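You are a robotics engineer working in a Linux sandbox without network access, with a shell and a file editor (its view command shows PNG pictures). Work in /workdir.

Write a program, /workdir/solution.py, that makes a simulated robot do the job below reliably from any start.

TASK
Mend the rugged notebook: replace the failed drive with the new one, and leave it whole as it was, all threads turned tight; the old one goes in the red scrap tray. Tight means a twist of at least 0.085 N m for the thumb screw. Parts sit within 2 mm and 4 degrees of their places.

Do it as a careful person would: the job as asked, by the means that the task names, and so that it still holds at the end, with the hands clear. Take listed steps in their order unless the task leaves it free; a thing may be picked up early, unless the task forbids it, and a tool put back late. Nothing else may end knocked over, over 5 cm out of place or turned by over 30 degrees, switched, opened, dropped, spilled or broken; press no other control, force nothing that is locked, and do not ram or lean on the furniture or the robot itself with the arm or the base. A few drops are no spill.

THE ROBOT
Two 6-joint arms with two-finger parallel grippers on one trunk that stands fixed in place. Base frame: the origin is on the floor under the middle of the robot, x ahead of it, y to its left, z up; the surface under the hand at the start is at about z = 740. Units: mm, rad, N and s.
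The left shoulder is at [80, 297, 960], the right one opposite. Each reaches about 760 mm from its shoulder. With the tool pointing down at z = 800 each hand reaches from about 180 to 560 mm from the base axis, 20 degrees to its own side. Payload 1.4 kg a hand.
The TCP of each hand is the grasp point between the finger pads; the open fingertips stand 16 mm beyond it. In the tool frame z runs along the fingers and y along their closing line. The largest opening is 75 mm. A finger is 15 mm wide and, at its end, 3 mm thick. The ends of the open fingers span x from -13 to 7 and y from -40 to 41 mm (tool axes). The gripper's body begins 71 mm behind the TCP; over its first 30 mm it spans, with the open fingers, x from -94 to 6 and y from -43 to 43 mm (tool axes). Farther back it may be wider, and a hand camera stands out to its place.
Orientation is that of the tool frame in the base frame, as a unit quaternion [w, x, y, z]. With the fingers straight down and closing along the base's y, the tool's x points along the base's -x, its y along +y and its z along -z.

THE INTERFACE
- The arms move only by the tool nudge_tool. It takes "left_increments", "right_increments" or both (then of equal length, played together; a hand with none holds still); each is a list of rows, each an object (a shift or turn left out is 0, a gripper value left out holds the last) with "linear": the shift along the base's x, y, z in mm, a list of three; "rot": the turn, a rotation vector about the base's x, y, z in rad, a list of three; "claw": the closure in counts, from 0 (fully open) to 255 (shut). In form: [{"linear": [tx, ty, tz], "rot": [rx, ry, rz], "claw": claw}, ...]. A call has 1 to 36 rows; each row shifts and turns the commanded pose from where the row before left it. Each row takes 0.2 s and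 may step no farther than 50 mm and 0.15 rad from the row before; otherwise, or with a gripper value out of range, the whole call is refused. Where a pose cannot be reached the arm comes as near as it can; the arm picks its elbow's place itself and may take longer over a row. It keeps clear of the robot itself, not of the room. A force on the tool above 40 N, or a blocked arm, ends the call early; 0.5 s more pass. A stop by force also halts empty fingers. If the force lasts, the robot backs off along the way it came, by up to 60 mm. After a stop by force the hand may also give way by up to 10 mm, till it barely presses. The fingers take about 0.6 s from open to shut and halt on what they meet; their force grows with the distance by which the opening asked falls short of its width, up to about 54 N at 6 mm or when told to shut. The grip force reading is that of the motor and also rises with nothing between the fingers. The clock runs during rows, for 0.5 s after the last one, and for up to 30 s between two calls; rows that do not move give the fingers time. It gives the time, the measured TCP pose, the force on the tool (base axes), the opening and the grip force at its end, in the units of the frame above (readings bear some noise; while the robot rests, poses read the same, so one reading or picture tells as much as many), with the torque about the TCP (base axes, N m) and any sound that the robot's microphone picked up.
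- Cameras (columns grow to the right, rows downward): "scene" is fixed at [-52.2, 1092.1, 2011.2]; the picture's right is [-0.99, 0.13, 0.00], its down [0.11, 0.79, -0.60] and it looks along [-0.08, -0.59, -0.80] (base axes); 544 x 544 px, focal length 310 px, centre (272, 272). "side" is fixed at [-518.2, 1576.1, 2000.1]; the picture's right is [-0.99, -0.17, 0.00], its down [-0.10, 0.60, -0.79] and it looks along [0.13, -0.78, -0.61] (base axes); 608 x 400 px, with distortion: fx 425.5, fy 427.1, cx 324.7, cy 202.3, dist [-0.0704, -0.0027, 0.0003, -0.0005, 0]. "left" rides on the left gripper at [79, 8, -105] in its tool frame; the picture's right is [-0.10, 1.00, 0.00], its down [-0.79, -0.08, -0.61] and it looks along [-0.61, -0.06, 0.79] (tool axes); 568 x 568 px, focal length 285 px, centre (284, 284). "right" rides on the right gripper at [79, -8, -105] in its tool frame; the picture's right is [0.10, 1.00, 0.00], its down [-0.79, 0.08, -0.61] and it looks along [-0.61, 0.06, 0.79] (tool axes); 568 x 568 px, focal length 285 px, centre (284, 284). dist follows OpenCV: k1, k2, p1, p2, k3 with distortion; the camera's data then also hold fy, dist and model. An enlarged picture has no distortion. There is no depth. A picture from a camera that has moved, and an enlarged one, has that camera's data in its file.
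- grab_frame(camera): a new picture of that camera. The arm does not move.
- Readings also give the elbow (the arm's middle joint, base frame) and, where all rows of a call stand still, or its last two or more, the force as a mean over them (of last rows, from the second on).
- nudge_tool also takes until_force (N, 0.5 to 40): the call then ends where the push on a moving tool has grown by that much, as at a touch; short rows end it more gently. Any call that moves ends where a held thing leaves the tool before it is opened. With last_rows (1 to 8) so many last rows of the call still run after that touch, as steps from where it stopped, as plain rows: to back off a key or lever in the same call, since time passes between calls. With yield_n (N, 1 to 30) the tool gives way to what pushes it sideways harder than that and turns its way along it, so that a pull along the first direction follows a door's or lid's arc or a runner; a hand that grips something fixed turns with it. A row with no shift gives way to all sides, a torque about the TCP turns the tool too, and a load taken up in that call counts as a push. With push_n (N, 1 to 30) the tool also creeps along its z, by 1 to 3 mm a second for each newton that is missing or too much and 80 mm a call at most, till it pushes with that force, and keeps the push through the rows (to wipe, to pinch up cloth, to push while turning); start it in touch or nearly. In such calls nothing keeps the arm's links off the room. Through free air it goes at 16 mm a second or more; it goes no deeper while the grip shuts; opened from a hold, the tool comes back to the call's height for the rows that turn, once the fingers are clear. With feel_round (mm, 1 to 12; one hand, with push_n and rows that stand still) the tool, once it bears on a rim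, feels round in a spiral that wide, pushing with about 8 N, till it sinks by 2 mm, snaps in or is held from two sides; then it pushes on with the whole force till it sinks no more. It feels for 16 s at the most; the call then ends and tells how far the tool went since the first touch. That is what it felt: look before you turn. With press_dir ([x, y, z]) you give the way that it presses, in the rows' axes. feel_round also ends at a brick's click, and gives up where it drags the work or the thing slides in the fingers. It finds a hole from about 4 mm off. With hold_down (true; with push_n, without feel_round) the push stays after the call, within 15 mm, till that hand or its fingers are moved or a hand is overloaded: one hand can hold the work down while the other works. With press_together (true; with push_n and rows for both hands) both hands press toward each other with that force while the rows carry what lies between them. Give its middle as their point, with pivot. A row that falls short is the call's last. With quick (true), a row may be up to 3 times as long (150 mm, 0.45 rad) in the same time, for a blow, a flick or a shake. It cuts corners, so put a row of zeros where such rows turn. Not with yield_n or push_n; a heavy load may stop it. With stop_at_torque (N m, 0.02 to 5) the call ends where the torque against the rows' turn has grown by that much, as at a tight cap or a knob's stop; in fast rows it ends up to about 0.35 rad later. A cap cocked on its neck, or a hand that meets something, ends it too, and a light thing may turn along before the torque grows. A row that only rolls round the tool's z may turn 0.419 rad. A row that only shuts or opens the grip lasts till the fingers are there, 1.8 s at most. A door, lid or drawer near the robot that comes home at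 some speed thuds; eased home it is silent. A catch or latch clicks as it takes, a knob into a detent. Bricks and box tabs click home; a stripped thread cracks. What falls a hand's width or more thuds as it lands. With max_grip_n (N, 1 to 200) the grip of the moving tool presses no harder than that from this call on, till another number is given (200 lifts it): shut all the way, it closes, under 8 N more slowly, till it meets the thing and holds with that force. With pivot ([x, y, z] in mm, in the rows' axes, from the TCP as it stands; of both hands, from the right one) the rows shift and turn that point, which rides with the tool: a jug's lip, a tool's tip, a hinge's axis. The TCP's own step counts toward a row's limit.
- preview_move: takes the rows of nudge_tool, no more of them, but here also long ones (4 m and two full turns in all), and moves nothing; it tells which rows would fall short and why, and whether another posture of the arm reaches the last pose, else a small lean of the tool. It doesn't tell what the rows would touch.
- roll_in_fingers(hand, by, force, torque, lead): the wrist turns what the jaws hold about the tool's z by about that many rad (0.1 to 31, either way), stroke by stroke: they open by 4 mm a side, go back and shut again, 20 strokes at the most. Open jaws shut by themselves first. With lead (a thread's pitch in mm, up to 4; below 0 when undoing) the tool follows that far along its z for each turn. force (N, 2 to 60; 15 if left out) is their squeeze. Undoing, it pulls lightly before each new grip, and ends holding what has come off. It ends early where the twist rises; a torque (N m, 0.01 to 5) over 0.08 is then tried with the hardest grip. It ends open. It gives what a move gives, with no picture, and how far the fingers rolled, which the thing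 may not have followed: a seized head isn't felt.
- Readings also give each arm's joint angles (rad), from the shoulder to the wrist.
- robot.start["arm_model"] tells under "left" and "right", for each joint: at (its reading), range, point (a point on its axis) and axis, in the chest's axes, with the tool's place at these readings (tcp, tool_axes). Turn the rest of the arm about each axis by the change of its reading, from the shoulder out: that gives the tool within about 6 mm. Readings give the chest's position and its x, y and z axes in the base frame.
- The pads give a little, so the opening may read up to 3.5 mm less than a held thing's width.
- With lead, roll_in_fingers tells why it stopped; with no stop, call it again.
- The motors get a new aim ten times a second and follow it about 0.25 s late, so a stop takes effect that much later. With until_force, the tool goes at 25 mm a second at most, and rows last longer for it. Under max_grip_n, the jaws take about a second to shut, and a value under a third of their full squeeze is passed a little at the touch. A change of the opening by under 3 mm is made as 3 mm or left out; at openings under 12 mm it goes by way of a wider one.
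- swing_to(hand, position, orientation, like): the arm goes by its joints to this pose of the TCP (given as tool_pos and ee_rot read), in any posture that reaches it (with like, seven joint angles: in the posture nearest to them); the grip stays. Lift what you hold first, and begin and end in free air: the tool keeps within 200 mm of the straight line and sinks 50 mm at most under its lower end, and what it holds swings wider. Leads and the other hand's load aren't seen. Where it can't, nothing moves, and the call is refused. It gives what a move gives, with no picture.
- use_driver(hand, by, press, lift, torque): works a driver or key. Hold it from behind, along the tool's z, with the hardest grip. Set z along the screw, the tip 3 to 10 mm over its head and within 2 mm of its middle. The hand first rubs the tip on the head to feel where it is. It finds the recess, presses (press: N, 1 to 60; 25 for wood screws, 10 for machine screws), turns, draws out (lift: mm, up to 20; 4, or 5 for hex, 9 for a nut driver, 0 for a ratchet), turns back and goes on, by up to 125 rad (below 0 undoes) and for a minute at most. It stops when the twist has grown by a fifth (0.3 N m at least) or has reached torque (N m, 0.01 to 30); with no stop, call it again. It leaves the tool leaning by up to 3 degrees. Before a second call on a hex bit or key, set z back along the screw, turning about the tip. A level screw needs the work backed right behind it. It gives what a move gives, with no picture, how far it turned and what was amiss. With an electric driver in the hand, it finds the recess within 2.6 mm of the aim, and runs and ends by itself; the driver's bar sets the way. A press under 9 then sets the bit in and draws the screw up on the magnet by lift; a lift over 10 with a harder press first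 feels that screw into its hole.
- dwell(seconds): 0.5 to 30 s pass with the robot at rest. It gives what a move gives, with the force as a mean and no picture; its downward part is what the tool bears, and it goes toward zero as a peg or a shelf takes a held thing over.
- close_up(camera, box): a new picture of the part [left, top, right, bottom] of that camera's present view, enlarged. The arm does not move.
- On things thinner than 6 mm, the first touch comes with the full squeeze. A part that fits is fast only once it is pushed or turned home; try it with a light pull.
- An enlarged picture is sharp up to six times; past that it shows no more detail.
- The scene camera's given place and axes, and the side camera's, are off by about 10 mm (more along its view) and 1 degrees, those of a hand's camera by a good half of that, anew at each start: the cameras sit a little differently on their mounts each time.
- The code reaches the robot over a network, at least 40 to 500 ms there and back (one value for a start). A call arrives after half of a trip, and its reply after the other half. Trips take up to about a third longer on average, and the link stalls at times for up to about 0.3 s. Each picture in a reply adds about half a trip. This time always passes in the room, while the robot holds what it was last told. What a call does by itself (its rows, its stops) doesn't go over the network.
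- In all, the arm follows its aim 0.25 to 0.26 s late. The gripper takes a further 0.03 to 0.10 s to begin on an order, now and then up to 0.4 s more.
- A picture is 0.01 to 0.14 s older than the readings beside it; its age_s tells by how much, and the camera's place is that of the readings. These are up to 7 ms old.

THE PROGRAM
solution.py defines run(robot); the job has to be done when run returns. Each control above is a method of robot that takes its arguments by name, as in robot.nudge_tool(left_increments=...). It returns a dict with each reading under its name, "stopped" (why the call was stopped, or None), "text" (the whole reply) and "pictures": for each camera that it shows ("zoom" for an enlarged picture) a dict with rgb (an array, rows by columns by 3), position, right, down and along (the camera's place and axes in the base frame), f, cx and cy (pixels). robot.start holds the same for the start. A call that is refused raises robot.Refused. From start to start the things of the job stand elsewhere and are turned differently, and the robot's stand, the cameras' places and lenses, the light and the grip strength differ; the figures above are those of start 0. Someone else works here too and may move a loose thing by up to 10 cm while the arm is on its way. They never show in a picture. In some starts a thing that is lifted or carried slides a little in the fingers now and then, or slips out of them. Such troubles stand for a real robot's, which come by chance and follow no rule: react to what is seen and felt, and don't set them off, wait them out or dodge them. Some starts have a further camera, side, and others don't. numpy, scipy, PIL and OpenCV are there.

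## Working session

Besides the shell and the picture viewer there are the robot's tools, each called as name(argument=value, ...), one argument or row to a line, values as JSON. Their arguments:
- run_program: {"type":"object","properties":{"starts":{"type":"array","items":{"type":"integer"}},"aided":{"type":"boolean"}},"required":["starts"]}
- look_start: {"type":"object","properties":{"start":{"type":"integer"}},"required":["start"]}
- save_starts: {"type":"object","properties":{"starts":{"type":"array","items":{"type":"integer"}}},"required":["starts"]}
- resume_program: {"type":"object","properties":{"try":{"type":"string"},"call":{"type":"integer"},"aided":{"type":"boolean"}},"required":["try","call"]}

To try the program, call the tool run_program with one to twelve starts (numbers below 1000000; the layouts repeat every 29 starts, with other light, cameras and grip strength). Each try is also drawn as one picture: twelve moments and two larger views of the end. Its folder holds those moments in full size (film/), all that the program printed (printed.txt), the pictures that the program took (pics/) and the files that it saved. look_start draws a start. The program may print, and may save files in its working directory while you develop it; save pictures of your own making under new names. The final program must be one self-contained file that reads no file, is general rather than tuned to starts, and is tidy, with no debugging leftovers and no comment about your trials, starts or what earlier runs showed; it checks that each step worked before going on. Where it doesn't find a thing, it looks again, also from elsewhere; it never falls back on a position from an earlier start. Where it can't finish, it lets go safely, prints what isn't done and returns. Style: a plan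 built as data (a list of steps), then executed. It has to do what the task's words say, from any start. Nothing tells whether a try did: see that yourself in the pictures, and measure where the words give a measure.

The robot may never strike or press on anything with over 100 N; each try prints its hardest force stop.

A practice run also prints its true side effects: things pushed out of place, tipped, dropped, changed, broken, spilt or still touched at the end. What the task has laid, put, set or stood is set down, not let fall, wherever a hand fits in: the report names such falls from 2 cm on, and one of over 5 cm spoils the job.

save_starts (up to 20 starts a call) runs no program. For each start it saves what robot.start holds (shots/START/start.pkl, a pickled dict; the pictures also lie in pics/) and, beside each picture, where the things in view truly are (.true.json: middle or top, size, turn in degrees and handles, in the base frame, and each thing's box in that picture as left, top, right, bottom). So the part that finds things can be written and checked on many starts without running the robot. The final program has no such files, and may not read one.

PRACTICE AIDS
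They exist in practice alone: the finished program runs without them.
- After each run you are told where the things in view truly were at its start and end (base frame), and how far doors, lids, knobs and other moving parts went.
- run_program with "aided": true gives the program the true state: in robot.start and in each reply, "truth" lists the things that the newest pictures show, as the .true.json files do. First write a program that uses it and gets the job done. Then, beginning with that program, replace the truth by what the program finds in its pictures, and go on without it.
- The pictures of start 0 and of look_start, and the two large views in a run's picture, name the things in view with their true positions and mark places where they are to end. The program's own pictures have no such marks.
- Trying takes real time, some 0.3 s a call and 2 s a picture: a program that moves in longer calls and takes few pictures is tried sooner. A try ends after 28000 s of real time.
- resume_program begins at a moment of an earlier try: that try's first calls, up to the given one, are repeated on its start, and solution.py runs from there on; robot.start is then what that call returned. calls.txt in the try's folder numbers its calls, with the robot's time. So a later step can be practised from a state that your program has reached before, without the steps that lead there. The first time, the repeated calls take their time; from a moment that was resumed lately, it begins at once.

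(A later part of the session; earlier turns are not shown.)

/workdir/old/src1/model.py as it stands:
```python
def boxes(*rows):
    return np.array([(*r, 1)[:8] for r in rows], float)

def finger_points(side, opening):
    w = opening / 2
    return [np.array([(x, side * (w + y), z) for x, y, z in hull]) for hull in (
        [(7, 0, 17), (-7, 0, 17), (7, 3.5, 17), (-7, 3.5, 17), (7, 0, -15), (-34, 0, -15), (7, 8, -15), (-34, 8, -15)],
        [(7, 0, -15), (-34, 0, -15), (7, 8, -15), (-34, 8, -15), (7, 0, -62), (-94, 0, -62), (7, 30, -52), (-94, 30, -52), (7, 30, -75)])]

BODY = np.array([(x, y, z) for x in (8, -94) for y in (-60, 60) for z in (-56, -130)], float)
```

```bash
cd /workdir && cat src/world.py src/model.py
```

```text
# ---------------------------------------------------------------- what is known of the hands and the things

FLAT = np.array([1, 1, 0, 0, 0, 1])
CELL = 4.0      # mm from point to point of the map of the bench
MET, WELL_MET = 0.45, 0.62      # the share of a thing's edges that a picture has to bear out, and that it should
SEATED = (0.8, 0.8, 0.3, 0.003, 0.003, 0.008)       # the spread of a part's pose in its seat
BASES = ("notebook", "tray", "block", "cover")


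class Part:
    def __init__(self, name, boxes, slot):
        self.name, self.boxes, self.rows, self.slot = name, boxes, edge_points(boxes), slot
        self.at = None                          # its pose: in the tool's frame while a hand holds it
        self.hand, self.base = None, None       # what holds it, or what it rests on
        self.origin, self.goal = None, None     # the sites that it is being taken from and to
        self.body = boxes[boxes[:, 1] < 150] if name == "notebook" else boxes
        self.corners = np.array(list(product(*((self.body[:, k].min(), self.body[:, k + 1].max()) for k in (0, 2)), [0])))

    @property
    def pose(self):
        return self.hand.pose @ self.at if self.hand else self.at

    @property
    def hidden(self):
        """The fingers leave too little of a screw to be seen."""
        return self.hand and self.name in HOLES

    def covers(self, points, margin=0):
        local = apply(inv(self.at), points)
        return ((local > self.corners[0] - margin) & (local < self.corners[-1] + margin))[..., :2].all(-1)

    def nears(self, points):
        """Whether any of these points is too low over it, or too near beside it."""
        local = apply(inv(self.at), points)[:, None]
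        return ((local > self.boxes[:, 0:6:2] - [18, 18, 99]) & (local < self.boxes[:, 1:6:2] + [18, 18, 9])).all(-1).any()


class Site(NamedTuple):
    """A pose on a thing."""
    base: Part
    at: np.ndarray

    @property
    def pose(self):
        return self.base.at @ self.at


class World:
    """The hands' errors and the things' poses, with one joint doubt (covariance) that each picture narrows."""

    def __init__(self, robot):
        self.robot = robot
        self.hands = self.left, self.right = Hand(robot, "left"), Hand(robot, "right")
        self.left.other, self.right.other = self.right, self.left
        count = len(ERROR_SPREAD)
        self.slots = {hand: slice(count * k, count * (k + 1)) for k, hand in enumerate(self.hands)}
        self.parts = {name: Part(name, boxes, slice(2 * count + 6 * k, 2 * count + 6 * k + 6))
                      for k, (name, boxes) in enumerate(SHAPES.items())}
        self.size = 2 * count + 6 * len(SHAPES)
        self.doubt = np.zeros((self.size, self.size))
        self.bench, self.notebook = self.parts["bench"], self.parts["notebook"]
        self.bench.at = placed(0, 0, BENCH)

    def held(self, hand):
        return next((part for part in self.parts.values() if part.hand is hand), None)

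    def own(self, part):
        return np.eye(6, self.size, part.slot.start)

    def riding(self, hand, T):
        """How a frame at pose T in the tool's follows the errors."""
        return carried(T) @ hand.sway() @ np.eye(len(hand.error), self.size, self.slots[hand].start)

    def relative(self, part, hand):
        """A thing's pose in the tool's frame, and how that follows the errors."""
        if part.hand:
            return part.at, self.own(part)
        T = inv(hand.pose) @ part.at
        return T, self.own(part) - self.riding(hand, T)

    def age(self):
        for hand, slot in self.slots.items():
            self.doubt[slot, slot] += np.diag(hand.wander)
            hand.wander = 0 * hand.wander

    def define(self, part, T, follows, spread, holder):
        """Gives a thing a new pose, whose error follows the others' and has a spread of its own."""
        self.age()
        change = np.eye(self.size)
        change[part.slot] = follows
        self.doubt = change @ self.doubt @ change.T
        self.doubt[part.slot, part.slot] += np.diag(np.square(spread))
        part.at, part.hand, part.base = (T, holder, None) if holder in self.hands else (T, None, holder)

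    def seat(self, part, site, spread=SEATED):
        """Takes a thing to be at a site."""
        self.define(part, site.pose, carried(site.at) @ self.own(site.base), spread, site.base)

    def attach(self, part, hand):
        part.origin = Site(part.base, inv(part.base.at) @ part.at)
        self.define(part, *self.relative(part, hand), (1.0, 1.0, 1.0, 0.015, 0.015, 0.015), hand)

    def rest(self, part, base, height):
        """A held thing now rests on another."""
        T = inv(base.at) @ part.pose
        T = placed(*T[:2, 3], height, yaw_of(T))
        follows = np.where(FLAT[:, None], self.own(part) + self.riding(part.hand, part.at), carried(T) @ self.own(base))
        self.define(part, base.at @ T, follows, (1.5, 1.5, 0.3, 0.003, 0.003, 0.02), base)

    def suppose(self, part, T, hand, askew):
        """Puts a thing at pose T, as this hand's picture suggests: known beside the hand, not by itself."""
        base = next((other for other in map(self.parts.get, BASES) if other.base and other.covers(T[:3, 3])
                     and other is not part and T[2, 3] > other.at[2, 3] + 2), self.bench)
        follows = self.riding(hand, inv(hand.pose) @ T) * (1 if askew else FLAT[:, None])
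        self.define(part, T, follows, (5, 5, 8, 0.12, 0.12, 0.06) if askew else (4, 4, 0.2, 0.002, 0.002, 0.05), base)

    def loosen(self, part, shift):
        """Allows for a thing, with all that rests on it, to have moved by about so many mm."""
        follows = np.zeros((self.size, 6))
        for other in self.parts.values():
            if other.at is not None and part in (other, other.base):
                follows[other.slot] = carried(inv(part.at) @ other.at)
        spread = shift * np.repeat([1, 1 / np.abs(part.corners).max()], 3) * (1 if part.hand else 0.1 + 0.9 * FLAT)
        self.doubt = self.doubt + follows * spread ** 2 @ follows.T

    def shift(self, step):
        for hand, slot in self.slots.items():
            hand.error = hand.error + step[slot]
        for part in self.parts.values():
            if part.at is not None:
                part.at = stepped(part.at, step[part.slot])

    def snapshot(self):
        self.age()
        return (self.doubt.copy(), [hand.error for hand in self.hands],
                [(part.at, part.hand, part.base) for part in self.parts.values()])

    def restore(self, snapshot):
        self.doubt = snapshot[0].copy()
        for hand, error in zip(self.hands, snapshot[1]):
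            hand.error = error
        for part, state in zip(self.parts.values(), snapshot[2]):
            part.at, part.hand, part.base = state

    # -- pictures

    def view(self, hand):
        view = View(self.robot.grab_frame(camera=hand.name)["pictures"][hand.name])
        for piece in gripper(hand.opening):
            view.hide(apply(inv(hand.mount), piece), 4)
        for piece in gripper(hand.other.opening):
            piece = apply(inv(hand.pose @ hand.mount) @ hand.other.pose, piece)
            if piece[:, 2].min() > 10:
                view.hide(piece, 12)
        return view

    def outline(self, hand, view, without=()):
        """The edges that this hand's picture should show, thing by thing."""
        poses = {part: inv(hand.pose @ hand.mount) @ part.pose for part in self.parts.values() if part.at is not None}
        scene = [(part.boxes, T) for part, T in poses.items()]
        edges = {part: Edges(view, np.r_[part.rows, flanks(part.boxes, T)], T, scene) for part, T in poses.items()
                 if part not in without and part.hand is not hand.other and not part.hidden}
        return {part: these for part, these in edges.items() if len(these.points) >= 12}

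    def fit(self, hand, view, without=()):
        """Fits hand and things to the picture; gives for each thing in view the share of its edges that are met."""
        self.age()
        total, unsure, camera = np.zeros(self.size), self.doubt, inv(hand.mount)
        outline = self.outline(hand, view, without)
        groups = {part: [(outline[other], inv(part.at) @ other.at) for other in outline if part in (other, other.base)]
                  for part in outline}
        for part in sorted(groups, key=lambda part: -sum(len(edges.points) for edges, _ in groups[part])):
            T, follows = self.relative(part, hand)
            slopes = np.vstack([edges.slopes(camera @ T @ on) @ carried(on) for edges, on in groups[part]])
            doubt, knowledge = follows @ unsure @ follows.T, 10 * slopes.T @ slopes / len(slopes)
            if np.trace(knowledge @ doubt) > 40:
                gain = heed(unsure, follows, knowledge) @ knowledge
                step, unsure = gain @ search(view, groups[part], camera @ T, doubt), unsure - gain @ (follows @ unsure)
                self.shift(step)
                total += step
        for reaches in ((5, 4, 3), (2, 2)):
            outline = self.outline(hand, view, without)
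            if not outline:
                return {}
            for reach in reaches:
                poses, follows = zip(*(self.relative(part, hand) for part in outline))
                misses, slopes = zip(*(edges.misses(camera @ T, reach) for edges, T in zip(outline.values(), poses)))
                found, follows = np.isfinite(np.concatenate(misses)), np.vstack(follows)
                miss, slope, step = np.concatenate(misses)[found], block_diag(*slopes)[found], np.zeros(self.size)
                for width in (reach, reach / 2, reach / 4):
                    weighted = slope.T / (1 + ((miss - slope @ (follows @ step)) / max(width, 0.5)) ** 2) ** 2 / PIXEL_DOUBT ** 2
                    gain = heed(self.doubt, follows, weighted @ slope)
                    step = gain @ (weighted @ (miss + slope @ (follows @ total))) - total
                self.shift(step)
                total += step
        doubt = self.doubt - gain @ (weighted @ slope) @ (follows @ self.doubt)
        self.doubt = (doubt + doubt.T) / 2
        return {part: share_met(miss - slope @ own, slope, outline[part].weights)
                for part, miss, slope, own in zip(outline, misses, slopes, (follows @ step).reshape(-1, 6))}

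    def look(self, hand, *needed):
        """Narrows the doubt by a new picture; gives those of the needed things that aren't where they should be."""
        view, held, wanted = self.view(hand), self.held(hand), {*needed, *(part.base for part in needed)}
        if held:
            self.loosen(held, 0.5)
            wanted |= {held, held.goal.base}
        before = self.snapshot()
        met = self.fit(hand, view)
        note("look", met)
        doubtful = [part for part in met if part in wanted and met[part] < WELL_MET]
        if doubtful:
            fitted = self.snapshot()
            self.restore(before)
            hand.wander = (6 * ERROR_DRIFT) ** 2
            for part in doubtful:
                self.loosen(part, 3)
            loosened = self.snapshot()
            again = self.fit(hand, view)
            note("  loosened", again)
            if sum(max(again.get(part, 0), MET) - max(met[part], MET) for part in met if part in wanted) > 0.08:
                met, before = again, loosened
            else:
                self.restore(fitted)
        astray = [part for part in met if met[part] < MET]
        if astray:
            self.restore(before)
            met = self.fit(hand, view, astray)
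            note("  without", met)
        seen = [thing for part in met if met[part] >= MET for thing in (part, part.base)]
        return [part for part in needed if part not in seen and not part.hidden]

    def spot(self, part, hand, place, within, levels, poses=()):
        """Looks for a thing near a place: level at one of these heights, or else askew; tells whether it is there."""
        view, before, best = self.view(hand), self.snapshot(), (MET + 0.15, None)
        riders = {other: inv(part.at) @ other.at for other in self.parts.values() if other.base is part}
        sketch = np.vstack([part.body, *(shifted(other.boxes, T[:3, 3]) for other, T in riders.items())])
        guesses = [(1, T) for T in poses]
        for level in levels:
            guesses += match(view, hand.pose @ hand.mount, sketch, placed(*place[:2], level), within)
        for score, T in guesses:
            self.suppose(part, T, hand, len(levels) > 1)
            for other, on in riders.items():
                self.seat(other, Site(part, on))
            met = self.fit(hand, view)
            note("guess", part.name, score, T[:3, 3], yaw_of(T), met, gap(part.at, T) * DEG)
            best = max(best, (min(met.get(part, 0), 2 * score), self.snapshot()), key=lambda pair: pair[0])
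            self.restore(before)
        self.restore(best[1] or before)
        return best[1] is not None

    def bare(self, hand, view):
        """A grid of points on the bench, square with the notebook, and which of them this picture shows as bare mat."""
        cells = np.arange(-600.0, 600.0, CELL)
        points = apply(self.notebook.at, np.dstack([*np.meshgrid(cells, cells), np.zeros((len(cells),) * 2)]))
        at = apply(inv(hand.pose @ hand.mount), points)
        colours = np.log(view.colours(view.pixels(at)) + 8)
        bare = view.shows(view.pixels(at)) & (at[..., 2] > 20) & (colours[..., 2] - colours[..., 0] > 0.22)
        for part in self.parts.values():
            if part.base is not None:
                bare &= ~part.covers(points)
        return points, bare.astype(np.uint8)


def heed(doubt, follows, knowledge):
    """How all errors answer to evidence on a few quantities that follow them, given how much it tells of those."""
    shared = doubt @ follows.T
    return shared @ inv(np.eye(len(follows)) + knowledge @ follows @ shared)


def share_met(misses, slopes, weights):
    """The share of a thing's edge points that are met, among those that tell of the direction that fits worst."""
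    met = np.abs(misses) < 0.9 + 0.25 * norm(slopes[:, :3], axis=1)
    slopes = slopes[:, :2] * weights[:, None] / (norm(slopes[:, :2], axis=1, keepdims=True) + 0.3)
    overall = 6 * np.average(met, weights=weights ** 2) * np.eye(2)
    shares = np.linalg.solve(slopes.T @ slopes + 6 * np.eye(2), slopes.T * met @ slopes + overall)
    return np.linalg.eigvals(shares).real.min()
# ---------------------------------------------------------------- the things, as boxes

BENCH = 740.0
MAT, ALLOY, DARK, BLACK = (70, 107, 140), (125, 130, 138), (58, 60, 60), (40, 42, 43)
WHITE, CREAM, YELLOW, WOOD, RED = (200, 200, 198), (212, 202, 158), (215, 185, 45), (150, 120, 88), (165, 45, 42)
STEEL, BEIGE, BRASS, COPPER = (200, 190, 172), (150, 138, 125), (180, 145, 75), (185, 105, 62)
BOARD, GREEN, BLUE = (56, 78, 105), (52, 108, 64), (58, 108, 180)
SOFT, SHARP, BLUNT, ROUND = range(4)     # which edges of a box show: none, all, its level outline, those of a cylinder in it
SIDES = (1, -1)
HOLES = {"left screw": -40, "right screw": 0, "inner screw": 40}      # where along the block each screw waits


def box(x, y, z, colour, edges=SHARP):
    """A number for x or y stands for plus and minus it; one for z for a flat label."""
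    x, y = (span if np.ndim(span) else (-span, span) for span in (x, y))
    return [*sorted(x), *sorted(y), *(z if np.ndim(z) else (z, z + 0.002)), *colour, edges]


def disc(x, y, radius, z, colour):
    return box((x - radius, x + radius), (y - radius, y + radius), z, colour, ROUND)


def frame(inner, outer, *rest):
    """Four walls between two rectangles, each given by its half sides."""
    return [wall for s in SIDES for wall in (box(outer[0], (s * inner[1], s * outer[1]), *rest),
                                             box((s * inner[0], s * outer[0]), inner[1], *rest))]


def corners(inner, outer, begin, z, colour):
    """Four angles between two rectangles."""
    return [wall for a, b in product(SIDES, SIDES) for wall in (
        box((a * begin[0], a * outer[0]), (b * inner[1], b * outer[1]), z, colour),
        box((a * inner[0], a * outer[0]), (b * begin[1], b * inner[1]), z, colour))]


def shifted(boxes, offset):
    return np.array(boxes, float) + np.r_[np.repeat(offset, 2), np.zeros(4)]


def drive(lid, label):
    return [box(34.6, (-49.9, 46), (0, 7.4), DARK, SOFT), box(34.6, (-49.9, 46), (7.4, 9.4), lid, BLUNT),
            box(34.6, (46, 50), (0, 9.4), YELLOW, BLUNT), box(2.5, 11, (9.4, 20.5), BLUE),
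            box((8, 26.2), (-37, 32.9), 9.6, label), box((-28.5, -5.3), (-37, 32.9), 9.6, WHITE)]


SHAPES = {name: np.array(boxes, float) for name, boxes in {
    "bench": [box(2000, 2000, (-20, -1.5), MAT, SOFT)],
    "notebook": [
        *shifted(frame((62.5, 119.5), (66, 130), (44.3, 46), ALLOY, BLUNT), (26, 0, 0)),
        *(box(107, (s * 130, s * 145), (7.5, 46), ALLOY) for s in SIDES),
        *(box(x, 130, (7.5, 46), ALLOY, BLUNT) for x in ((92, 107), (-45.1, -39.7), (-107, -100))),
        *(box((-100, -45.1), (s * 106.7, s * 130), (6, 46), ALLOY, BLUNT) for s in SIDES),
        box((-100, -45.1), 106.7, (6, 27.3), DARK, SOFT), box((90.7, 103.8), (37, 83.5), 46, CREAM),
        *(box((a * 90.5, a * 109.5), (b * 128.5, b * 147.5), (6, 56), BLACK, SOFT) for a, b in product(SIDES, SIDES)),
        *(box((x - 8, x + 8), (s * 145, s * 145.3), (26.2, 34), BLACK) for x in (-40, -10, 25, 55) for s in SIDES),
        box((107, 330), (-170, 250), (0, 7), ALLOY, SOFT), box(121, 159, (0, 6), BLACK, SOFT),
        *(box((a * 80, a * 121), (b * 118, b * 160), (6, 14), WOOD, SOFT) for a, b in product(SIDES, SIDES)),
        *shifted(frame((57.5, 114.1), (66, 130), (6, 44.3), BLACK, SOFT), (26, 0, 0)),
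        box((-32, 84), (-4.5, 115), (6, 21), BOARD, SOFT), box((-32, 84), (-115, -4.5), (6, 21), ALLOY, SOFT),
        box((47.3, 79.6), (7.2, 76), (24, 25.8), GREEN, SOFT), box((57.7, 68.8), (16.3, 69.9), 25.8, WHITE),
        box((14.3, 36.1), (35.9, 62), (21, 25.6), COPPER), box((23, 31), (38, 110), (24, 28), COPPER, SOFT),
        box((-28.1, 18.2), (64.8, 111), (21, 31.3), ALLOY), disc(-5, 87.9, 20.8, 31.3, DARK),
        *(disc(76, s * 88, 5.9, (6, 43), BRASS) for s in SIDES), disc(26, 8, 5.9, (6, 31), BRASS),
        *shifted([*corners((36.6, 50.9), (38.4, 53.6), (21, 37.5), (6, 27.3), BLACK),
                  box(21, (50.9, 53.6), (6, 26.1), YELLOW)], (26, -60, 0))],
    "cover": [
        box(61.2, 118, (0, 3.6), DARK), box((-37.4, -15.1), (-99.8, -43.8), 3.6, WHITE),
        box(5.8, 31.6, (3.6, 12.1), BLACK),
        *(box((-49.5, -13.5), (y, y + 2), 3.6, (32, 33, 34)) for y in np.arange(62, 94, 4.5)),
        *(disc(50, s * 88, radius, z, colour) for s in SIDES for radius, z, colour in ((9, 3.6, BEIGE), (3.2, 3.6 + 0.01, BLACK)))],
    "battery": [
        box(26, 104.8, (1, 26.2), DARK, BLUNT), box(23.9, 102.6, (26.2, 28.4), DARK, BLUNT),
        box(7.1, 60, 28.4, YELLOW),
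        *(box((26, 46), (s * 36.1, s * 53.9), (18.3, 22), DARK) for s in SIDES)],
    "caddy": [
        *(box((s * 26.8, s * 38.5), (-49.1, 49.1), (11, 12.2), ALLOY) for s in SIDES),
        *(box(26.8, y, (11, 12.2), ALLOY) for y in ((-49.1, -29.8), (37.9, 49.1))),
        *(box((s * 36.5, s * 38.5), 37.5, (0, 11), ALLOY, SOFT) for s in SIDES),
        *(box((s * 29, s * 36.9), 45.9, 12.2, DARK) for s in SIDES),
        box(8.1, (49.1, 77), (11, 12.2), ALLOY), box(10.9, (-41.9, -36.9), (12.2, 20.6), BLUE)],
    "old drive": drive(DARK, RED),
    "new drive": drive((160, 165, 172), GREEN),
    "tray": [*frame((52.7, 72.3), (54.8, 74.3), (1.4, 23.4), RED, BLUNT), box(52, 72, (0, 4), RED, SOFT)],
    "block": [box(20, 60, (0, 16), WOOD), *(box(2.5, (y - 2.5, y + 2.5), 16, DARK) for y in HOLES.values())],
    **{name: [disc(0, 0, 6.9, (0, 8.1), STEEL), disc(0, 0, 2, (-8, 0), STEEL)] for name in HOLES},
}.items()}
SEATS = {"cover": placed(26, 0, 43), "battery": placed(-72.1, 0, 28), "caddy": placed(26, -60, 21),
         "old drive": placed(26, -60, 21), "new drive": placed(26, -60, 21), "inner screw": placed(26, 8, 21 + 12.2),
         "left screw": placed(76, 88, 43 + 3.6), "right screw": placed(76, -88, 43 + 3.6)}


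def gripper(opening):
    """The corners of the convex pieces of the gripper, in the tool's frame."""
    tip = [(x, y, z) for x, wide, z in ((7, 3.5, 17), (-7, 3.5, 17), (7, 8, -15), (-34, 8, -15)) for y in (0, wide)]
    root = tip[4:] + [(7, 0, -70), (-80, 0, -70), (7, 38, -66), (7, 38, -72)]
    fingers = [(np.array(piece) + [0, opening / 2, 0]) * [1, side, 1] for piece in (tip, root) for side in SIDES]
    return fingers + [np.array(list(product((7, -94), (55, -55), (-65, -130))), float)]
```

```bash
cd /workdir && cat src/vision.py; cat build.py devhead.py ehead.py e.py dev.py plantest.py sub.py rep.sh ev.sh jq.py
```

```text
# ---------------------------------------------------------------- seeing: models of boxes fitted to a picture's edges

SIDE_SHADE = 0.6    # how light a side is beside a top
EDGE_RISE = 0.09    # the least relative rise that counts as an edge
PIXEL_DOUBT = 2.0


class View:
    """A picture of a hand camera: its lens, its pixels, and what the gripper hides."""

    def __init__(self, picture):
        self.f, self.centre = picture["f"], np.array([picture["cx"], picture["cy"]]) - 0.5
        self.rgb = cv2.GaussianBlur(np.asarray(picture["rgb"], np.float32), (0, 0), 0.7)
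        self.size = np.array(self.rgb.shape[1::-1])
        self.hidden = np.zeros(self.rgb.shape[:2], np.uint8)

    def pixels(self, points):
        return points[..., :2] / np.maximum(points[..., 2:], 1) * self.f + self.centre

    def rays(self, pixels):
        return np.concatenate([(pixels - self.centre) / self.f, np.ones_like(pixels[..., :1])], -1)

    @cached_property
    def slope(self):
        """Which way each colour rises at each pixel; about as long at faint edges as at strong ones."""
        smooth = np.log(cv2.GaussianBlur(self.rgb, (0, 0), 1.3) + 12)
        slope = np.stack([cv2.Sobel(smooth, cv2.CV_32F, 1, 0), cv2.Sobel(smooth, cv2.CV_32F, 0, 1)], -1) / 8
        slope[self.hidden > 0], slope[[0, -1]], slope[:, [0, -1]] = 0, 0, 0
        return slope / (np.sqrt((slope ** 2).sum((2, 3), keepdims=True)) + 0.045)

    def hide(self, points, margin=4):
        hull = cv2.convexHull(np.clip(self.pixels(points), -5000, 5000).astype(np.int32))
        cv2.fillConvexPoly(self.hidden, hull, 1)
        cv2.polylines(self.hidden, [hull], True, 1, 2 * margin)

    def shows(self, pixels, margin=4):
        inside = ((pixels > margin) & (pixels < self.size - 1 - margin)).all(-1)
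        at = np.clip(pixels, 0, self.size - 1).astype(int)
        return inside & (self.hidden[at[..., 1], at[..., 0]] == 0)

    def colours(self, pixels):
        at = [pixels[..., 1], pixels[..., 0]]
        return np.stack([map_coordinates(self.rgb[..., k], at, order=1, mode="nearest") for k in range(3)], -1)


def cast(rays, scene):
    """Depth and colour of what each ray from the camera meets first. scene: pairs of solids and their pose."""
    depth, colour = np.full(len(rays), 1e5), np.full((len(rays), 3), np.nan)
    for solids, T in scene:
        origin, ways = -T[:3, 3] @ T[:3, :3], T[:3, :3].T @ rays.T + 1e-9
        for solid in solids:
            a, b = (solid[0:6:2] - origin)[:, None] / ways, (solid[1:6:2] - origin)[:, None] / ways
            enter, leave = np.minimum(a, b), np.maximum(a, b)
            if solid[9] == ROUND:
                off, square = origin[:2] - (solid[0:4:2] + solid[1:4:2]) / 2, (ways[:2] ** 2).sum(0)
                nearest = -off @ ways[:2] / square
                half = np.sqrt(np.maximum(nearest ** 2 - (off @ off - (solid[1] - solid[0]) ** 2 / 4) / square, 0))
                enter[:2], leave[:2] = nearest - half, nearest + half
            near = enter.max(0)
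            hit = np.flatnonzero((near < leave.min(0)) & (near > 0) & (near < depth))
            depth[hit] = near[hit]
            colour[hit] = solid[6:9] * np.where((enter[2, hit] == near[hit]) | (solid[9] == BLUNT), 1, SIDE_SHADE)[:, None]
    return depth, colour


def edge_points(solids, spacing=3.0):
    """Rows of points along the solids' sharp edges: the place, the edge's direction and the solid's number."""
    rows = []
    for number, solid in enumerate(solids):
        span, lines = solid[:6].reshape(3, 2), []
        if solid[9] == ROUND:
            radius = (solid[1] - solid[0]) / 2
            angles = np.linspace(0, 2 * np.pi, int(12 * radius / spacing), endpoint=False)
            out = np.c_[np.cos(angles), np.sin(angles), 0 * angles]
            lines = [np.c_[[*span[:2].mean(1), z] + radius * out, np.cross((0, 0, 1), out)] for z in span[2]]
        for axis in range({SHARP: 3, BLUNT: 2}.get(solid[9], 0)):
            (low, high), one, two = span[axis], (axis + 1) % 3, (axis + 2) % 3
            count = max(int((high - low) / spacing), 2)
            for u, v in product(span[one], span[two]) if high - low >= 3 else ():
                lines.append(np.zeros((count, 6)))
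                lines[-1][:, [one, two, 3 + axis]] = u, v, 1
                lines[-1][:, axis] = np.linspace(low, high, 2 * count + 1)[1::2]
        rows += [np.c_[line, np.full(len(line), number)] for line in lines if np.ptp(span[2]) > 0.6 or line[0, 2] == span[2, 1]]
    return np.concatenate(rows + [np.empty((0, 7))])


def flanks(solids, T):
    """Rows like those of edge_points, along the outlines that round solids at pose T show to the camera."""
    rows = [np.empty((0, 7))]
    for number in np.flatnonzero((solids[:, 9] == ROUND) & (solids[:, 5] - solids[:, 4] > 3)):
        span = solids[number, :6].reshape(3, 2)
        middle, radius = span[:2].mean(1), np.ptp(span[0]) / 2
        x, y = inv(T)[:2, 3] - middle
        for angle in np.arctan2(y, x) + np.multiply(SIDES, np.arccos(min(radius / np.hypot(x, y), 1))):
            place = middle + radius * np.array([np.cos(angle), np.sin(angle)])
            rows.append([(*place, z, 0, 0, 1, number) for z in np.linspace(*span[2], 13)[1::2]])
    return np.concatenate(rows)


class Edges:
    """The edge points of a thing that a picture should show, with the change of colour across each."""

    def __init__(self, view, rows, T, scene):
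        self.view, self.points, self.ways, self.owners = view, rows[:, :3], rows[:, 3:6], rows[:, 6]
        at = apply(T, self.points)
        self.keep((at[:, 2] > 20) & view.shows(view.pixels(at)))
        at, pixels, across = self.project(T)
        offsets = np.array([-2.0, -0.1, 0.1, 2.0])[:, None, None]
        depth, colour = cast(view.rays(pixels + offsets * across).reshape(-1, 3), scene)
        depth, colour = depth.reshape(4, -1), np.log(colour.reshape(4, -1, 3))
        near, far = colour[2] - colour[1], colour[3] - colour[0]
        contrast = norm(near, axis=1)
        keep = (np.abs(depth[1:3].min(0) - at[:, 2]) < 1.2) & (contrast > 0.4) & (norm(far - near, axis=1) < 0.42 * contrast)
        self.change, self.weights = near[keep] / contrast[keep, None], np.minimum(contrast[keep] / 1.4, 1)
        self.keep(keep)

    def keep(self, which):
        self.points, self.ways, self.owners = self.points[which], self.ways[which], self.owners[which]

    def project(self, T):
        """The points in the camera's frame, their pixels, and the directions across their edges."""
        at = apply(T, self.points)
        pixels = self.view.pixels(at)
        along = self.view.pixels(at + self.ways @ T[:3, :3].T * 0.1) - pixels
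        return at, pixels, along[:, ::-1] * [1, -1] / (norm(along, axis=1, keepdims=True) + 1e-9)

    def misses(self, T, reach):
        """How many pixels each point lies off the picture's edge (nan: none), and how a step of T would change that."""
        at, pixels, across = self.project(T)
        steps = np.arange(-reach - 1.5, reach + 1.51, 0.5)
        spots, along = pixels[:, None] + steps[:, None] * across[:, None], across[:, None, ::-1] * [1, -1]
        profile = sum(self.view.colours(spots + k * along) for k in (-1.5, 0, 1.5)) / 3
        rise = ((profile[:, 3:] - profile[:, :-3]) / (profile.mean(1, keepdims=True) + 12) * self.change[:, None]).sum(2)
        steps = (steps[3:] - 0.75)[1:-1]
        before, peak, after = rise[:, :-2], rise[:, 1:-1], rise[:, 2:]
        merit = np.where((peak >= before) & (peak > after) & (peak > EDGE_RISE),
                         np.minimum(peak, 0.5) * np.exp(-0.5 * (steps / reach) ** 2), 0)
        best = np.arange(len(pixels)), merit.argmax(1)
        fraction = 0.25 * (before[best] - after[best]) / np.minimum(before[best] + after[best] - 2 * peak[best], -1e-9)
        miss = np.where((merit[best] > 0) & self.view.shows(pixels, 2), steps[best[1]] + fraction, np.nan)
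        return miss, self.slopes(T)

    def slopes(self, T):
        at, _, across = self.project(T)
        pull = np.c_[across, -(across * at[:, :2]).sum(1) / at[:, 2]] * self.view.f / at[:, 2:] @ T[:3, :3]
        return np.hstack([pull, np.cross(self.points, pull)])


def search(view, group, T, doubt):
    """The step of pose T, within its doubt, at which the picture best meets the edges of things that ride on T."""
    points = np.concatenate([apply(on, edges.points) for edges, on in group])
    wanted = np.concatenate([edges.change[:, :, None] * edges.project(T @ on)[2][:, None, :] for edges, on in group])
    points, wanted = (rows[::max(len(rows) // 200, 1)] for rows in (points, wanted))
    chance, root = np.random.default_rng(0), np.linalg.cholesky(doubt + 1e-10 * np.eye(6))
    best = np.zeros((1, 6))
    for width, count, kept in ((1.2, 2000, 40), (0.5, 2000, 20), (0.3, 1200, 10), (0.15, 800, 4), (0.07, 400, 1)):
        tried = np.r_[best, best[chance.integers(len(best), size=count)] + width * chance.normal(size=(count, 6))]
        steps = tried @ root.T
        at = points @ Rotation.from_rotvec(steps[:, 3:]).as_matrix().transpose(0, 2, 1) + steps[:, None, :3]
        at = np.clip(np.round(view.pixels(apply(T, at))), 0, view.size - 1).astype(int)
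        score = (np.maximum((view.slope[at[..., 1], at[..., 0]] * wanted).sum((2, 3)), 0) ** 2).mean(1)
        best = tried[np.argsort(0.001 * (tried ** 2).sum(1) - score)[:kept]]
    return root @ best[0]


def hues(rgb):
    """Colours on a scale of ratios, on which their hue counts for more than their brightness."""
    logs = np.log(rgb + 20)
    return 3 * logs - 2 * logs.mean(-1, keepdims=True)


def match(view, camera, boxes, plane, within):
    """Likely poses (score, pose) of a thing that stands on a plane, near its origin, in a picture from this camera pose."""
    cell = np.clip(np.ptp(boxes[:, :4]) / 45, 0.7, 5)
    radius = int(np.abs(boxes[:, :4]).max() * 1.3 / cell) + 3
    span = 2 * int(within / cell) + 1
    cells = cell * (np.arange(span + 2 * radius) - span // 2 - radius)
    points = apply(inv(camera) @ plane, np.dstack([*np.meshgrid(cells, cells), np.full((len(cells),) * 2, np.median(boxes[:, 5]))]))
    pixels = view.pixels(points)
    seen = view.shows(pixels, 1) & (points[..., 2] > 20)
    picture = hues(cv2.remap(view.rgb, pixels.astype(np.float32), None, cv2.INTER_LINEAR))
    sketch, inside = np.full((2 * radius + 1, 2 * radius + 1, 3), MAT, np.float32), np.zeros((2 * radius + 1,) * 2, np.float32)
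    for box in boxes[np.argsort(boxes[:, 5], kind="stable")]:
        x0, x1, y0, y1 = np.round(box[:4] / cell + radius + 0.5).astype(int)
        sketch[y0:y1, x0:x1], inside[y0:y1, x0:x1] = box[6:9], 1
    sketch, inside = hues(cv2.GaussianBlur(sketch, (0, 0), 0.8)), cv2.dilate(inside, np.ones((5, 5)))
    layers = [seen.astype(np.float32), *(picture[..., k] * seen for k in range(3)), (picture ** 2).sum(2) * seen]
    size = (fft.next_fast_len(len(cells)),) * 2
    spectra, found = [fft.rfft2(layer, size) for layer in layers], []
    for yaw in np.radians(np.arange(-180, 180, 6)):
        turn = cv2.getRotationMatrix2D((radius, radius), -np.degrees(yaw), 1)
        mask, shape = (cv2.warpAffine(image, turn, inside.shape, borderMode=cv2.BORDER_REPLICATE) for image in (inside, sketch))
        kernels = [np.conj(fft.rfft2(kernel, size)) for kernel in
                   (mask, *(shape[..., k] * mask for k in range(3)), (shape ** 2).sum(2) * mask)]

        def total(*pairs):
            return fft.irfft2(sum(spectra[a] * kernels[b] for a, b in pairs), size)[:span, :span]

        count = np.maximum(total((0, 0)), 1)
        ours, theirs = (np.array([total(pair[::way]) for pair in ((1, 0), (2, 0), (3, 0))]) for way in (1, -1))
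        shared = total((1, 1), (2, 2), (3, 3)) - (ours * theirs).sum(0) / count
        spreads = (total((4, 0)) - (ours ** 2).sum(0) / count) + (total((0, 4)) - (theirs ** 2).sum(0) / count)
        score = 2 * shared / (spreads + 0.02 * mask.sum()) * np.minimum(count / mask.sum() / 0.7, 1)
        row, column = np.unravel_index(score.argmax(), score.shape)
        found.append((score.max(), plane @ placed(cells[column + radius], cells[row + radius], 0, yaw)))
    distinct = []
    for score, guess in sorted(found, key=lambda pair: -pair[0]):
        if all(norm(gap(guess, other) * [1, 1, 1, 1, 1, 60]) > 25 for _, other in distinct):
            distinct.append((score, guess))
    return distinct[:4]


def fingertips(view):
    """The pixels of the two fingertips, which stand dark before a light ground; none if they don't."""
    grey = cv2.GaussianBlur(view.rgb.mean(2), (0, 0), 1.0)
    dark, light = np.percentile(grey[int(0.6 * len(grey)):], 15), np.percentile(grey[len(grey) // 3:len(grey) // 2], 70)
    count, labels, stats, _ = cv2.connectedComponentsWithStats((grey < (dark + light) / 2).astype(np.uint8))
    rooted = [k for k in range(1, count) if stats[k, 1] + stats[k, 3] == len(grey) and stats[k, 4] > 2000]
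    fingers = np.isin(labels, rooted)
    tops = np.where(fingers.any(0), fingers.argmax(0), len(grey))
    tips = []
    for _ in range(2):
        column = tops.argmin()
        row, reach = tops[column], int(view.f / 16)
        if not 8 < row < 0.7 * len(grey):
            return []
        left = max(column - reach // 3, 0)
        patch = grey[row - 4:row + 5, left:column + reach // 3]
        cover = np.clip((np.median(patch[0]) - patch) / (np.median(patch[0]) - patch.min()), 0, 1)
        cover[cover < 0.15] = 0
        tips.append([left + cover.sum(0) @ np.arange(cover.shape[1]) / cover.sum(), row + 4.5 - np.sort(cover.sum(0))[-3:].mean()])
        tops[max(column - 2 * reach, 0):column + 2 * reach] = len(grey)
    return np.array(sorted(tips))
# build.py [try mark] : src + devhead + e.py -> solution.py (dev); e.py defines main(job)
import sys,pickle,base64,zlib,os
SRC=['head','model0','geom','model','hand','vision','world','job']
def source(): return '\n\n'.join(open(f'/workdir/src/{f}.py').read() for f in SRC if os.path.exists(f'/workdir/src/{f}.py'))
if __name__=='__main__':
    s=source()+'\n\n'+open('/workdir/devhead.py').read()+open('/workdir/ehead.py').read()+open('/workdir/e.py').read(); state='None'
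    if len(sys.argv)>2:
        d=pickle.load(open(f'/workdir/runs/{sys.argv[1]}/log.pkl','rb'))['marks'][sys.argv[2]]; print('resume at call',d['n'])
        state=repr(base64.b64encode(zlib.compress(pickle.dumps(d))))
    s+=f'''
STATE={state}
def run(robot):
    robot=Spy(robot)
    job=load(robot,pickle.loads(zlib.decompress(base64.b64decode(STATE)))) if STATE else Job(robot)
    try: main(job)
    except Exception:
        import traceback; print(traceback.format_exc())
    mark(job,'end'); flush()
'''
    compile(s,'solution.py','exec'); open('/workdir/solution.py','w').write(s)
import pickle, base64, zlib, time
np.set_printoptions(precision=2, suppress=True, linewidth=220)
def _f(a):
    if isinstance(a, dict): return ' '.join(f'{getattr(k,"name",k)}:{_f(v)}' for k, v in a.items())
    if isinstance(a, (float, np.floating)): return f'{a:.2f}'
    return str(a)
class Spy:
    n = 0
    log = []
    def __init__(s, robot): s._r = robot; s.start = robot.start; s.Refused = robot.Refused
    def __getattr__(s, k):
        def call(**kw):
            r = getattr(s._r, k)(**kw); Spy.n += 1
            Spy.log.append((Spy.n, k, kw, {a: b for a, b in r.items() if a != 'pictures'}))
            if r.get('stopped'): note('STOP', r['stopped'][:150])
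            extra = [a for a in r if 'sound' in a or 'out of reach' in a or 'heard' in a]
            if extra: note('EXTRA', {a: r[a] for a in extra})
            return r
        return call
import builtins
NOTES = []
def note(*a): NOTES.append(' '.join([f'[{Spy.n}]', *map(_f, a)]))
def print(*a, **k): NOTES.append(' '.join(map(str, a))); builtins.print(*[str(x)[-120:] for x in a], **k)
def dump(job, small=False):
    job.age(); doubt=job.doubt; k=len(ERROR_SPREAD)
    if small:
        M=block_diag(job.left.sway(), job.right.sway(), np.eye(job.size-2*k)); doubt=M@doubt@M.T
    hs = [{k: v for k, v in h.__dict__.items() if k not in ('robot', 'other')} for h in job.hands]
    ps = {n: {**{k: v for k, v in p.__dict__.items() if k not in ('boxes', 'rows', 'hand', 'slot', 'base', 'body', 'corners', 'origin', 'goal')}, 'sites': [x and (x.base.name, x.at) for x in (p.origin, p.goal)], 'base': p.base and p.base.name, 'hand': p.hand and p.hand.name, 'slot': p.slot} for n, p in job.parts.items()}
    return pickle.loads(pickle.dumps(dict(n=Spy.n, hands=hs, parts=ps, doubt=doubt, small=small, memo=getattr(job, 'memo', None))))
def load(robot, d, cls=None):
    job = object.__new__(cls or Job); job.robot = robot; job.hands = []; k=len(ERROR_SPREAD); old=len(d['hands'][0]['error'])==15
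    for h in d['hands']:
        H = object.__new__(Hand); H.__dict__.update(pickle.loads(pickle.dumps(h))); H.robot = robot; job.hands.append(H)
    job.slots = {hand: slice(k * i, k * i + k) for i, hand in enumerate(job.hands)}
    job.parts = {name: Part(name, boxes, slice(2*k + 6 * i, 2*k + 6 + 6 * i)) for i, (name, boxes) in enumerate(SHAPES.items())}
    job.size = 2*k + 6 * len(SHAPES); E=np.eye(k,6,-6) if d.get('small') else np.eye(k)[:,[12,13,14,*range(12)]] if old else np.eye(k)
    M = block_diag(E,E,np.eye(job.size-2*k)); job.doubt = M @ d['doubt'] @ M.T
    if old:
        for H in job.hands: H.error=E@H.error; H.wander=E@H.wander+np.r_[np.zeros(15),ERROR_SPREAD[15:]**2]
    for n, p in d['parts'].items():
        P = job.parts[n]
        P.__dict__.update({k: v for k, v in p.items() if k not in ('hand', 'slot', 'base', 'sites')}); P.origin, P.goal = [x and Site(job.parts[x[0]], x[1]) for x in p.get('sites', [None, None])]; P.base = job.parts.get(p.get('base')); P.hand = {None: None, 'left': job.hands[0], 'right': job.hands[1]}[p['hand']]
    job.left, job.right = job.hands; job.left.other, job.right.other = job.right, job.left; job.bench, job.notebook = job.parts['bench'], job.parts['notebook']
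    job.memo = d.get('memo'); Spy.n = d['n']
    return job
MARKS = {}
SHORT = []
VIEWS = {}
def mark(job, name): MARKS[name] = d = dump(job); d['doubt'] = d['doubt'] if name.isdigit() or 'trouble' in name else None; note('== mark', name)
_view = World.view
def _spied_view(self, hand):
    v = _view(self, hand); VIEWS[Spy.n] = (hand.name, dump(self, True)); return v
World.view = _spied_view
def flush(): open('notes.txt','w').write('\n'.join(NOTES)+'\n'); pickle.dump(dict(log=Spy.log, marks=MARKS, views=VIEWS, short=SHORT), open('log.pkl', 'wb'))
DEG=np.array([1,1,1,57.3,57.3,57.3])
def last(): return Spy.log[-1][3]
def truths(*names):
    for l in Spy.log[::-1]:
        if l[1]=='grab_frame':
            return [(t['name'],t['centre'],t['yaw'],t['tilt']) for t in l[3].get('truth',[]) if 'centre' in t and any(n in t['name'] for n in names or ('screw',)) and 'block' not in t['name'] and 'driver' not in t['name']]
def step(job,k,text,action,*args):
    t=time.process_time(); ok=job.attempt(action,*args); note('#### done' if ok else '#### FAILED',k,text,'cpu',time.process_time()-t,'time',[l[3]['time_s'] for l in Spy.log if 'time_s' in l[3]][-1],truths('drive','caddy','cover','battery','thumb screw')); mark(job,str(k))
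    assert ok
def steps(job,first,stop=99):
    for k,(text,action,*args) in list(enumerate(PLAN))[first:stop]: step(job,k,text,action,*args)
def main(job):
    steps(job,0); step(job,'fin','finish',Job.finish)
import glob,json,os,sys
from PIL import Image
import build
exec(build.source()); exec(open('/workdir/devhead.py').read()); print=builtins.print
def loadpic(fn):
    c=json.load(open(fn[:-4]+'.json')); c['rgb']=np.array(Image.open(fn).convert('RGB')); return c
def runlog(run): return pickle.load(open(f'/workdir/runs/{run}/log.pkl','rb'))
def save(im,fn='/tmp/a.png'): Image.fromarray(np.ascontiguousarray(im)).save(fn)
def picfile(run,n,log):
    ns=[l[0] for l in log['log'] if l[1] in('grab_frame','close_up')]
    fs=[f for f in sorted(glob.glob(f'/workdir/runs/{run}/pics/*.png'),key=lambda f:int(os.path.basename(f).split('_')[0])) if not os.path.basename(f).startswith('000')]
    return fs[len(fs)-len(ns)+ns.index(n)]
def getview(run,n,log=None):
    log=log or runlog(run); h,d=log['views'][n]; job=load(None,d); hand=job.hands[h=='right']
    v=View(loadpic(picfile(run,n,log)))
    for piece in gripper(hand.opening): v.hide(apply(inv(hand.mount),piece),int(5*v.f/285))
    return job,hand,v
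def bright(rgb): return np.clip(255*(np.clip(rgb,0,255)/255)**0.7,0,255).astype(np.uint8)
def overlay(job,hand,view,k=2,sets=None):
    im=cv2.resize(bright(view.rgb),None,fx=k,fy=k,interpolation=cv2.INTER_CUBIC)
    im[cv2.resize(view.hidden,None,fx=k,fy=k)>0,2]//=2
    sets=sets if sets is not None else [(e,inv(hand.mount)@job.relative(p,hand)[0]) for p,e in job.outline(hand,view).items()]
    for e,T in sets:
        for p,m in zip(e.project(T)[1],e.misses(T,2)[0]):
            col=(255,0,0) if not np.isfinite(m) else (0,255,0) if abs(m)<.6 else (255,200,0)
            cv2.circle(im,tuple(np.round(((p+.5)*k-.5)*16).astype(int)),16,col,-1,cv2.LINE_AA,4)
    return im[::-1,::-1]
def ortho(view,T,z,x0,x1,y0,y1,k=4):
    X,Y=np.meshgrid(np.arange(x1,x0,-1/k),np.arange(y1,y0,-1/k),indexing='ij')
    P=apply(T,np.dstack([X,Y,np.full_like(X,z)])); px=view.pixels(P).astype(np.float32)
    return cv2.remap(bright(view.rgb),px[...,0],px[...,1],cv2.INTER_CUBIC)
def gridded(im,x0,x1,y0,y1,k,grid=10):
    im=im.copy()
    for x in range(int(np.ceil(x0/grid))*grid,x1,grid):
        r=int(round((x1-x)*k)); cv2.putText(im,str(x),(0,r+4),0,.35,(255,0,255))
        for y in range(int(np.ceil(y0/grid))*grid,y1,grid):
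            c=int(round((y1-y)*k)); cv2.drawMarker(im,(c,r),(255,0,255),cv2.MARKER_CROSS,4,1)
    for y in range(int(np.ceil(y0/grid))*grid,y1,grid):
        if k*grid>=35 or y%(2*grid)==0: cv2.putText(im,str(y),(int((y1-y)*k)-10,10),0,.35,(255,0,255))
    return im
DEG=np.array([1,1,1,57.3,57.3,57.3])
exec(open('/workdir/dev.py').read())
from lay import LAY
import time
EXTRA={4:(732,-58,-87),17:(668,-93,-88),20:(624,-175,-76),21:(575,-196,-107)}
class Rob:
    Refused=KeyError
    def __init__(s,n): s.start=pickle.load(open(f'/workdir/shots/{n}/start.pkl','rb'))
    def preview_move(s,**k): return {'text':'every row is in reach'}
class Fake(Job):
    def hover(s,*a,**k): pass
    def view(s,h): return None
    def bare(s,hand,view):
        cells=np.arange(-600.0,600.0,CELL); X,Y=np.meshgrid(cells,cells)
        points=apply(s.notebook.at,np.dstack([X,Y,0*X]))
        b=(X>-226)&(Y>-426)&(Y<430)&((X<146)|(Y<-175)&(X<260))&~((abs(X)<125)&(abs(Y)<164))
        for p in s.parts.values():
            if p.base is not None: b&=~p.covers(points,1)
        return points,b.astype(np.uint8)
    def grasp(s,part,hand,grip,width): s.log.append(f'{part.name[:7]}:{hand.name[0]}{width:.0f}/{np.arccos(-grip[2,2]):.2f}>{part.goal.base.name[:2]}'+(str((inv(s.notebook.at)@part.goal.base.at@part.goal.at)[:2,3].round().astype(int)).replace(' ',',').replace(',,',',') if part.goal.base is s.bench else ''))
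    def pull(s,p): pass
    def lift(s,p): pass
    def put(s,part,site): part.at,part.base=site.base.at@site.at,site.base
    insert=put
    def work(s,screw,way):
        t,a,b=s.stroke(s.left,s.notebook.at@SEATS[screw.name]); s.strokes.append(b-a)
        screw.at=s.notebook.at@s.sockets(s.notebook,raised(SEATS[screw.name],LOOSE if way>0 else 0))[0].at
def make(n,seed):
    job=Fake(Rob(n)); job.log=[]; job.strokes=[]; rng=np.random.default_rng(seed*100+n); th=LAY[n]
    for h in job.hands: h.error=ERROR_SPREAD*rng.normal(size=len(ERROR_SPREAD))*(0.7 if seed else 0)
    def g(name): t=th[name]; return (*t.get('centre',t.get('top'))[:2],t['yaw'])
    bx,by,_=g('screw block'); job.notebook.at=placed(bx+25,by+265,BENCH); job.notebook.base=job.bench
    for name in SEATS.keys()-{'new drive'}: p=job.parts[name]; p.at,p.base=job.notebook.at@SEATS[name],job.notebook
    for name,(x,y,yaw) in (('block',g('screw block')),('new drive',g('drive')),('tray',EXTRA.get(n) or g('red scrap tray'))):
        p=job.parts[name]; p.at,p.base=placed(x,y,BENCH,np.radians(yaw+90)),job.bench
    return job
if __name__=='__main__':
    seeds=[int(a) for a in sys.argv[1].split(',')]; ns=[int(a) for a in sys.argv[2:]] or range(29)
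    for n in ns:
        for seed in seeds:
            job=make(n,seed); t=time.process_time(); bad=''
            for text,action,*args in PLAN:
                if action in (Job.survey,Job.seek): continue
                try: action(job,*args)
                except Trouble as e: bad+=f' !!FAIL {text}: {e}'; break
            print(n,seed,f'{time.process_time()-t:.0f}s',f'{min(job.strokes):.1f}',' '.join(l for l in job.log if ' s' not in l and ('drive' in l or ' dri' in l or 'cover:' in l and '>be' in l or 'batt' in l and '>be' in l)),bad,flush=True)
def sub(f,*pairs):
    f='/workdir/'+f; s=open(f).read()
    for p in pairs:
        if len(p)==3:
            a,z,b=p; assert s.count(a)==1,(f,a,s.count(a)); i=s.index(a); j=s.index(z,i+1) if z else len(s); s=s[:i]+b+s[j:]
        else:
            a,b=p; assert s.count(a)==1,(f,a,s.count(a)); s=s.replace(a,b)
    open(f,'w').write(s)
#!/bin/bash
# rep.sh run [from-call] : compact log
awk -v n="${2:-0}" '{ if (match($0,/^\[[0-9]+\]/)) c=substr($0,2,RLENGTH-2)+0; if (c>=n) print }' /workdir/runs/$1/notes.txt | grep -v "^\[[0-9]*\]  *\(turn\|back\) \|== mark\|^ *[~^]*$\|t=time.process\|def main\|try: main" | sed "s/thumb screw/S/g; s/service cover/cover/; s/clip-in //; s/rugged //; s/\.0\b//g; s/'//g; s/notebook:/nb:/" | cut -c1-${3:-230}
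#!/bin/bash
# ev.sh NNN : events of a batch
for d in /workdir/runs/$1_*; do echo "=== $(basename $d)"; grep -v "^\[" $d/notes.txt | grep -v "^ \|^$\|^Traceback" | cut -c1-150 | uniq -c | head -12; grep "STOP\|FAILED\|blocked\|out of reach\|thud" $d/notes.txt | cut -c1-150 | head -12; grep "#### done" $d/notes.txt | tail -1 | cut -c1-90; done
exec(open("/workdir/dev.py").read())
L=runlog(sys.argv[1]); a,b=map(int,sys.argv[2:4])
for n,k,kw,r in L['log']:
    if a<=n<=b and k=='nudge_tool':
        h='left' if 'left_increments' in kw else 'right'; rows=kw[h+'_increments']
        print(n,h[0],len(rows),np.array(r[h+'_joint angles'])[JOINTS],r[h+'_tool_pos'],r[h+'_opening'],np.array(r[h+'_contact_force']),{x:y for x,y in kw.items() if 'incr' not in x})
        if str(n) in sys.argv[4:]:
            for row in rows: print('     ',*[np.array(v) for v in row.values()])
            print(r['text'][:500])
```

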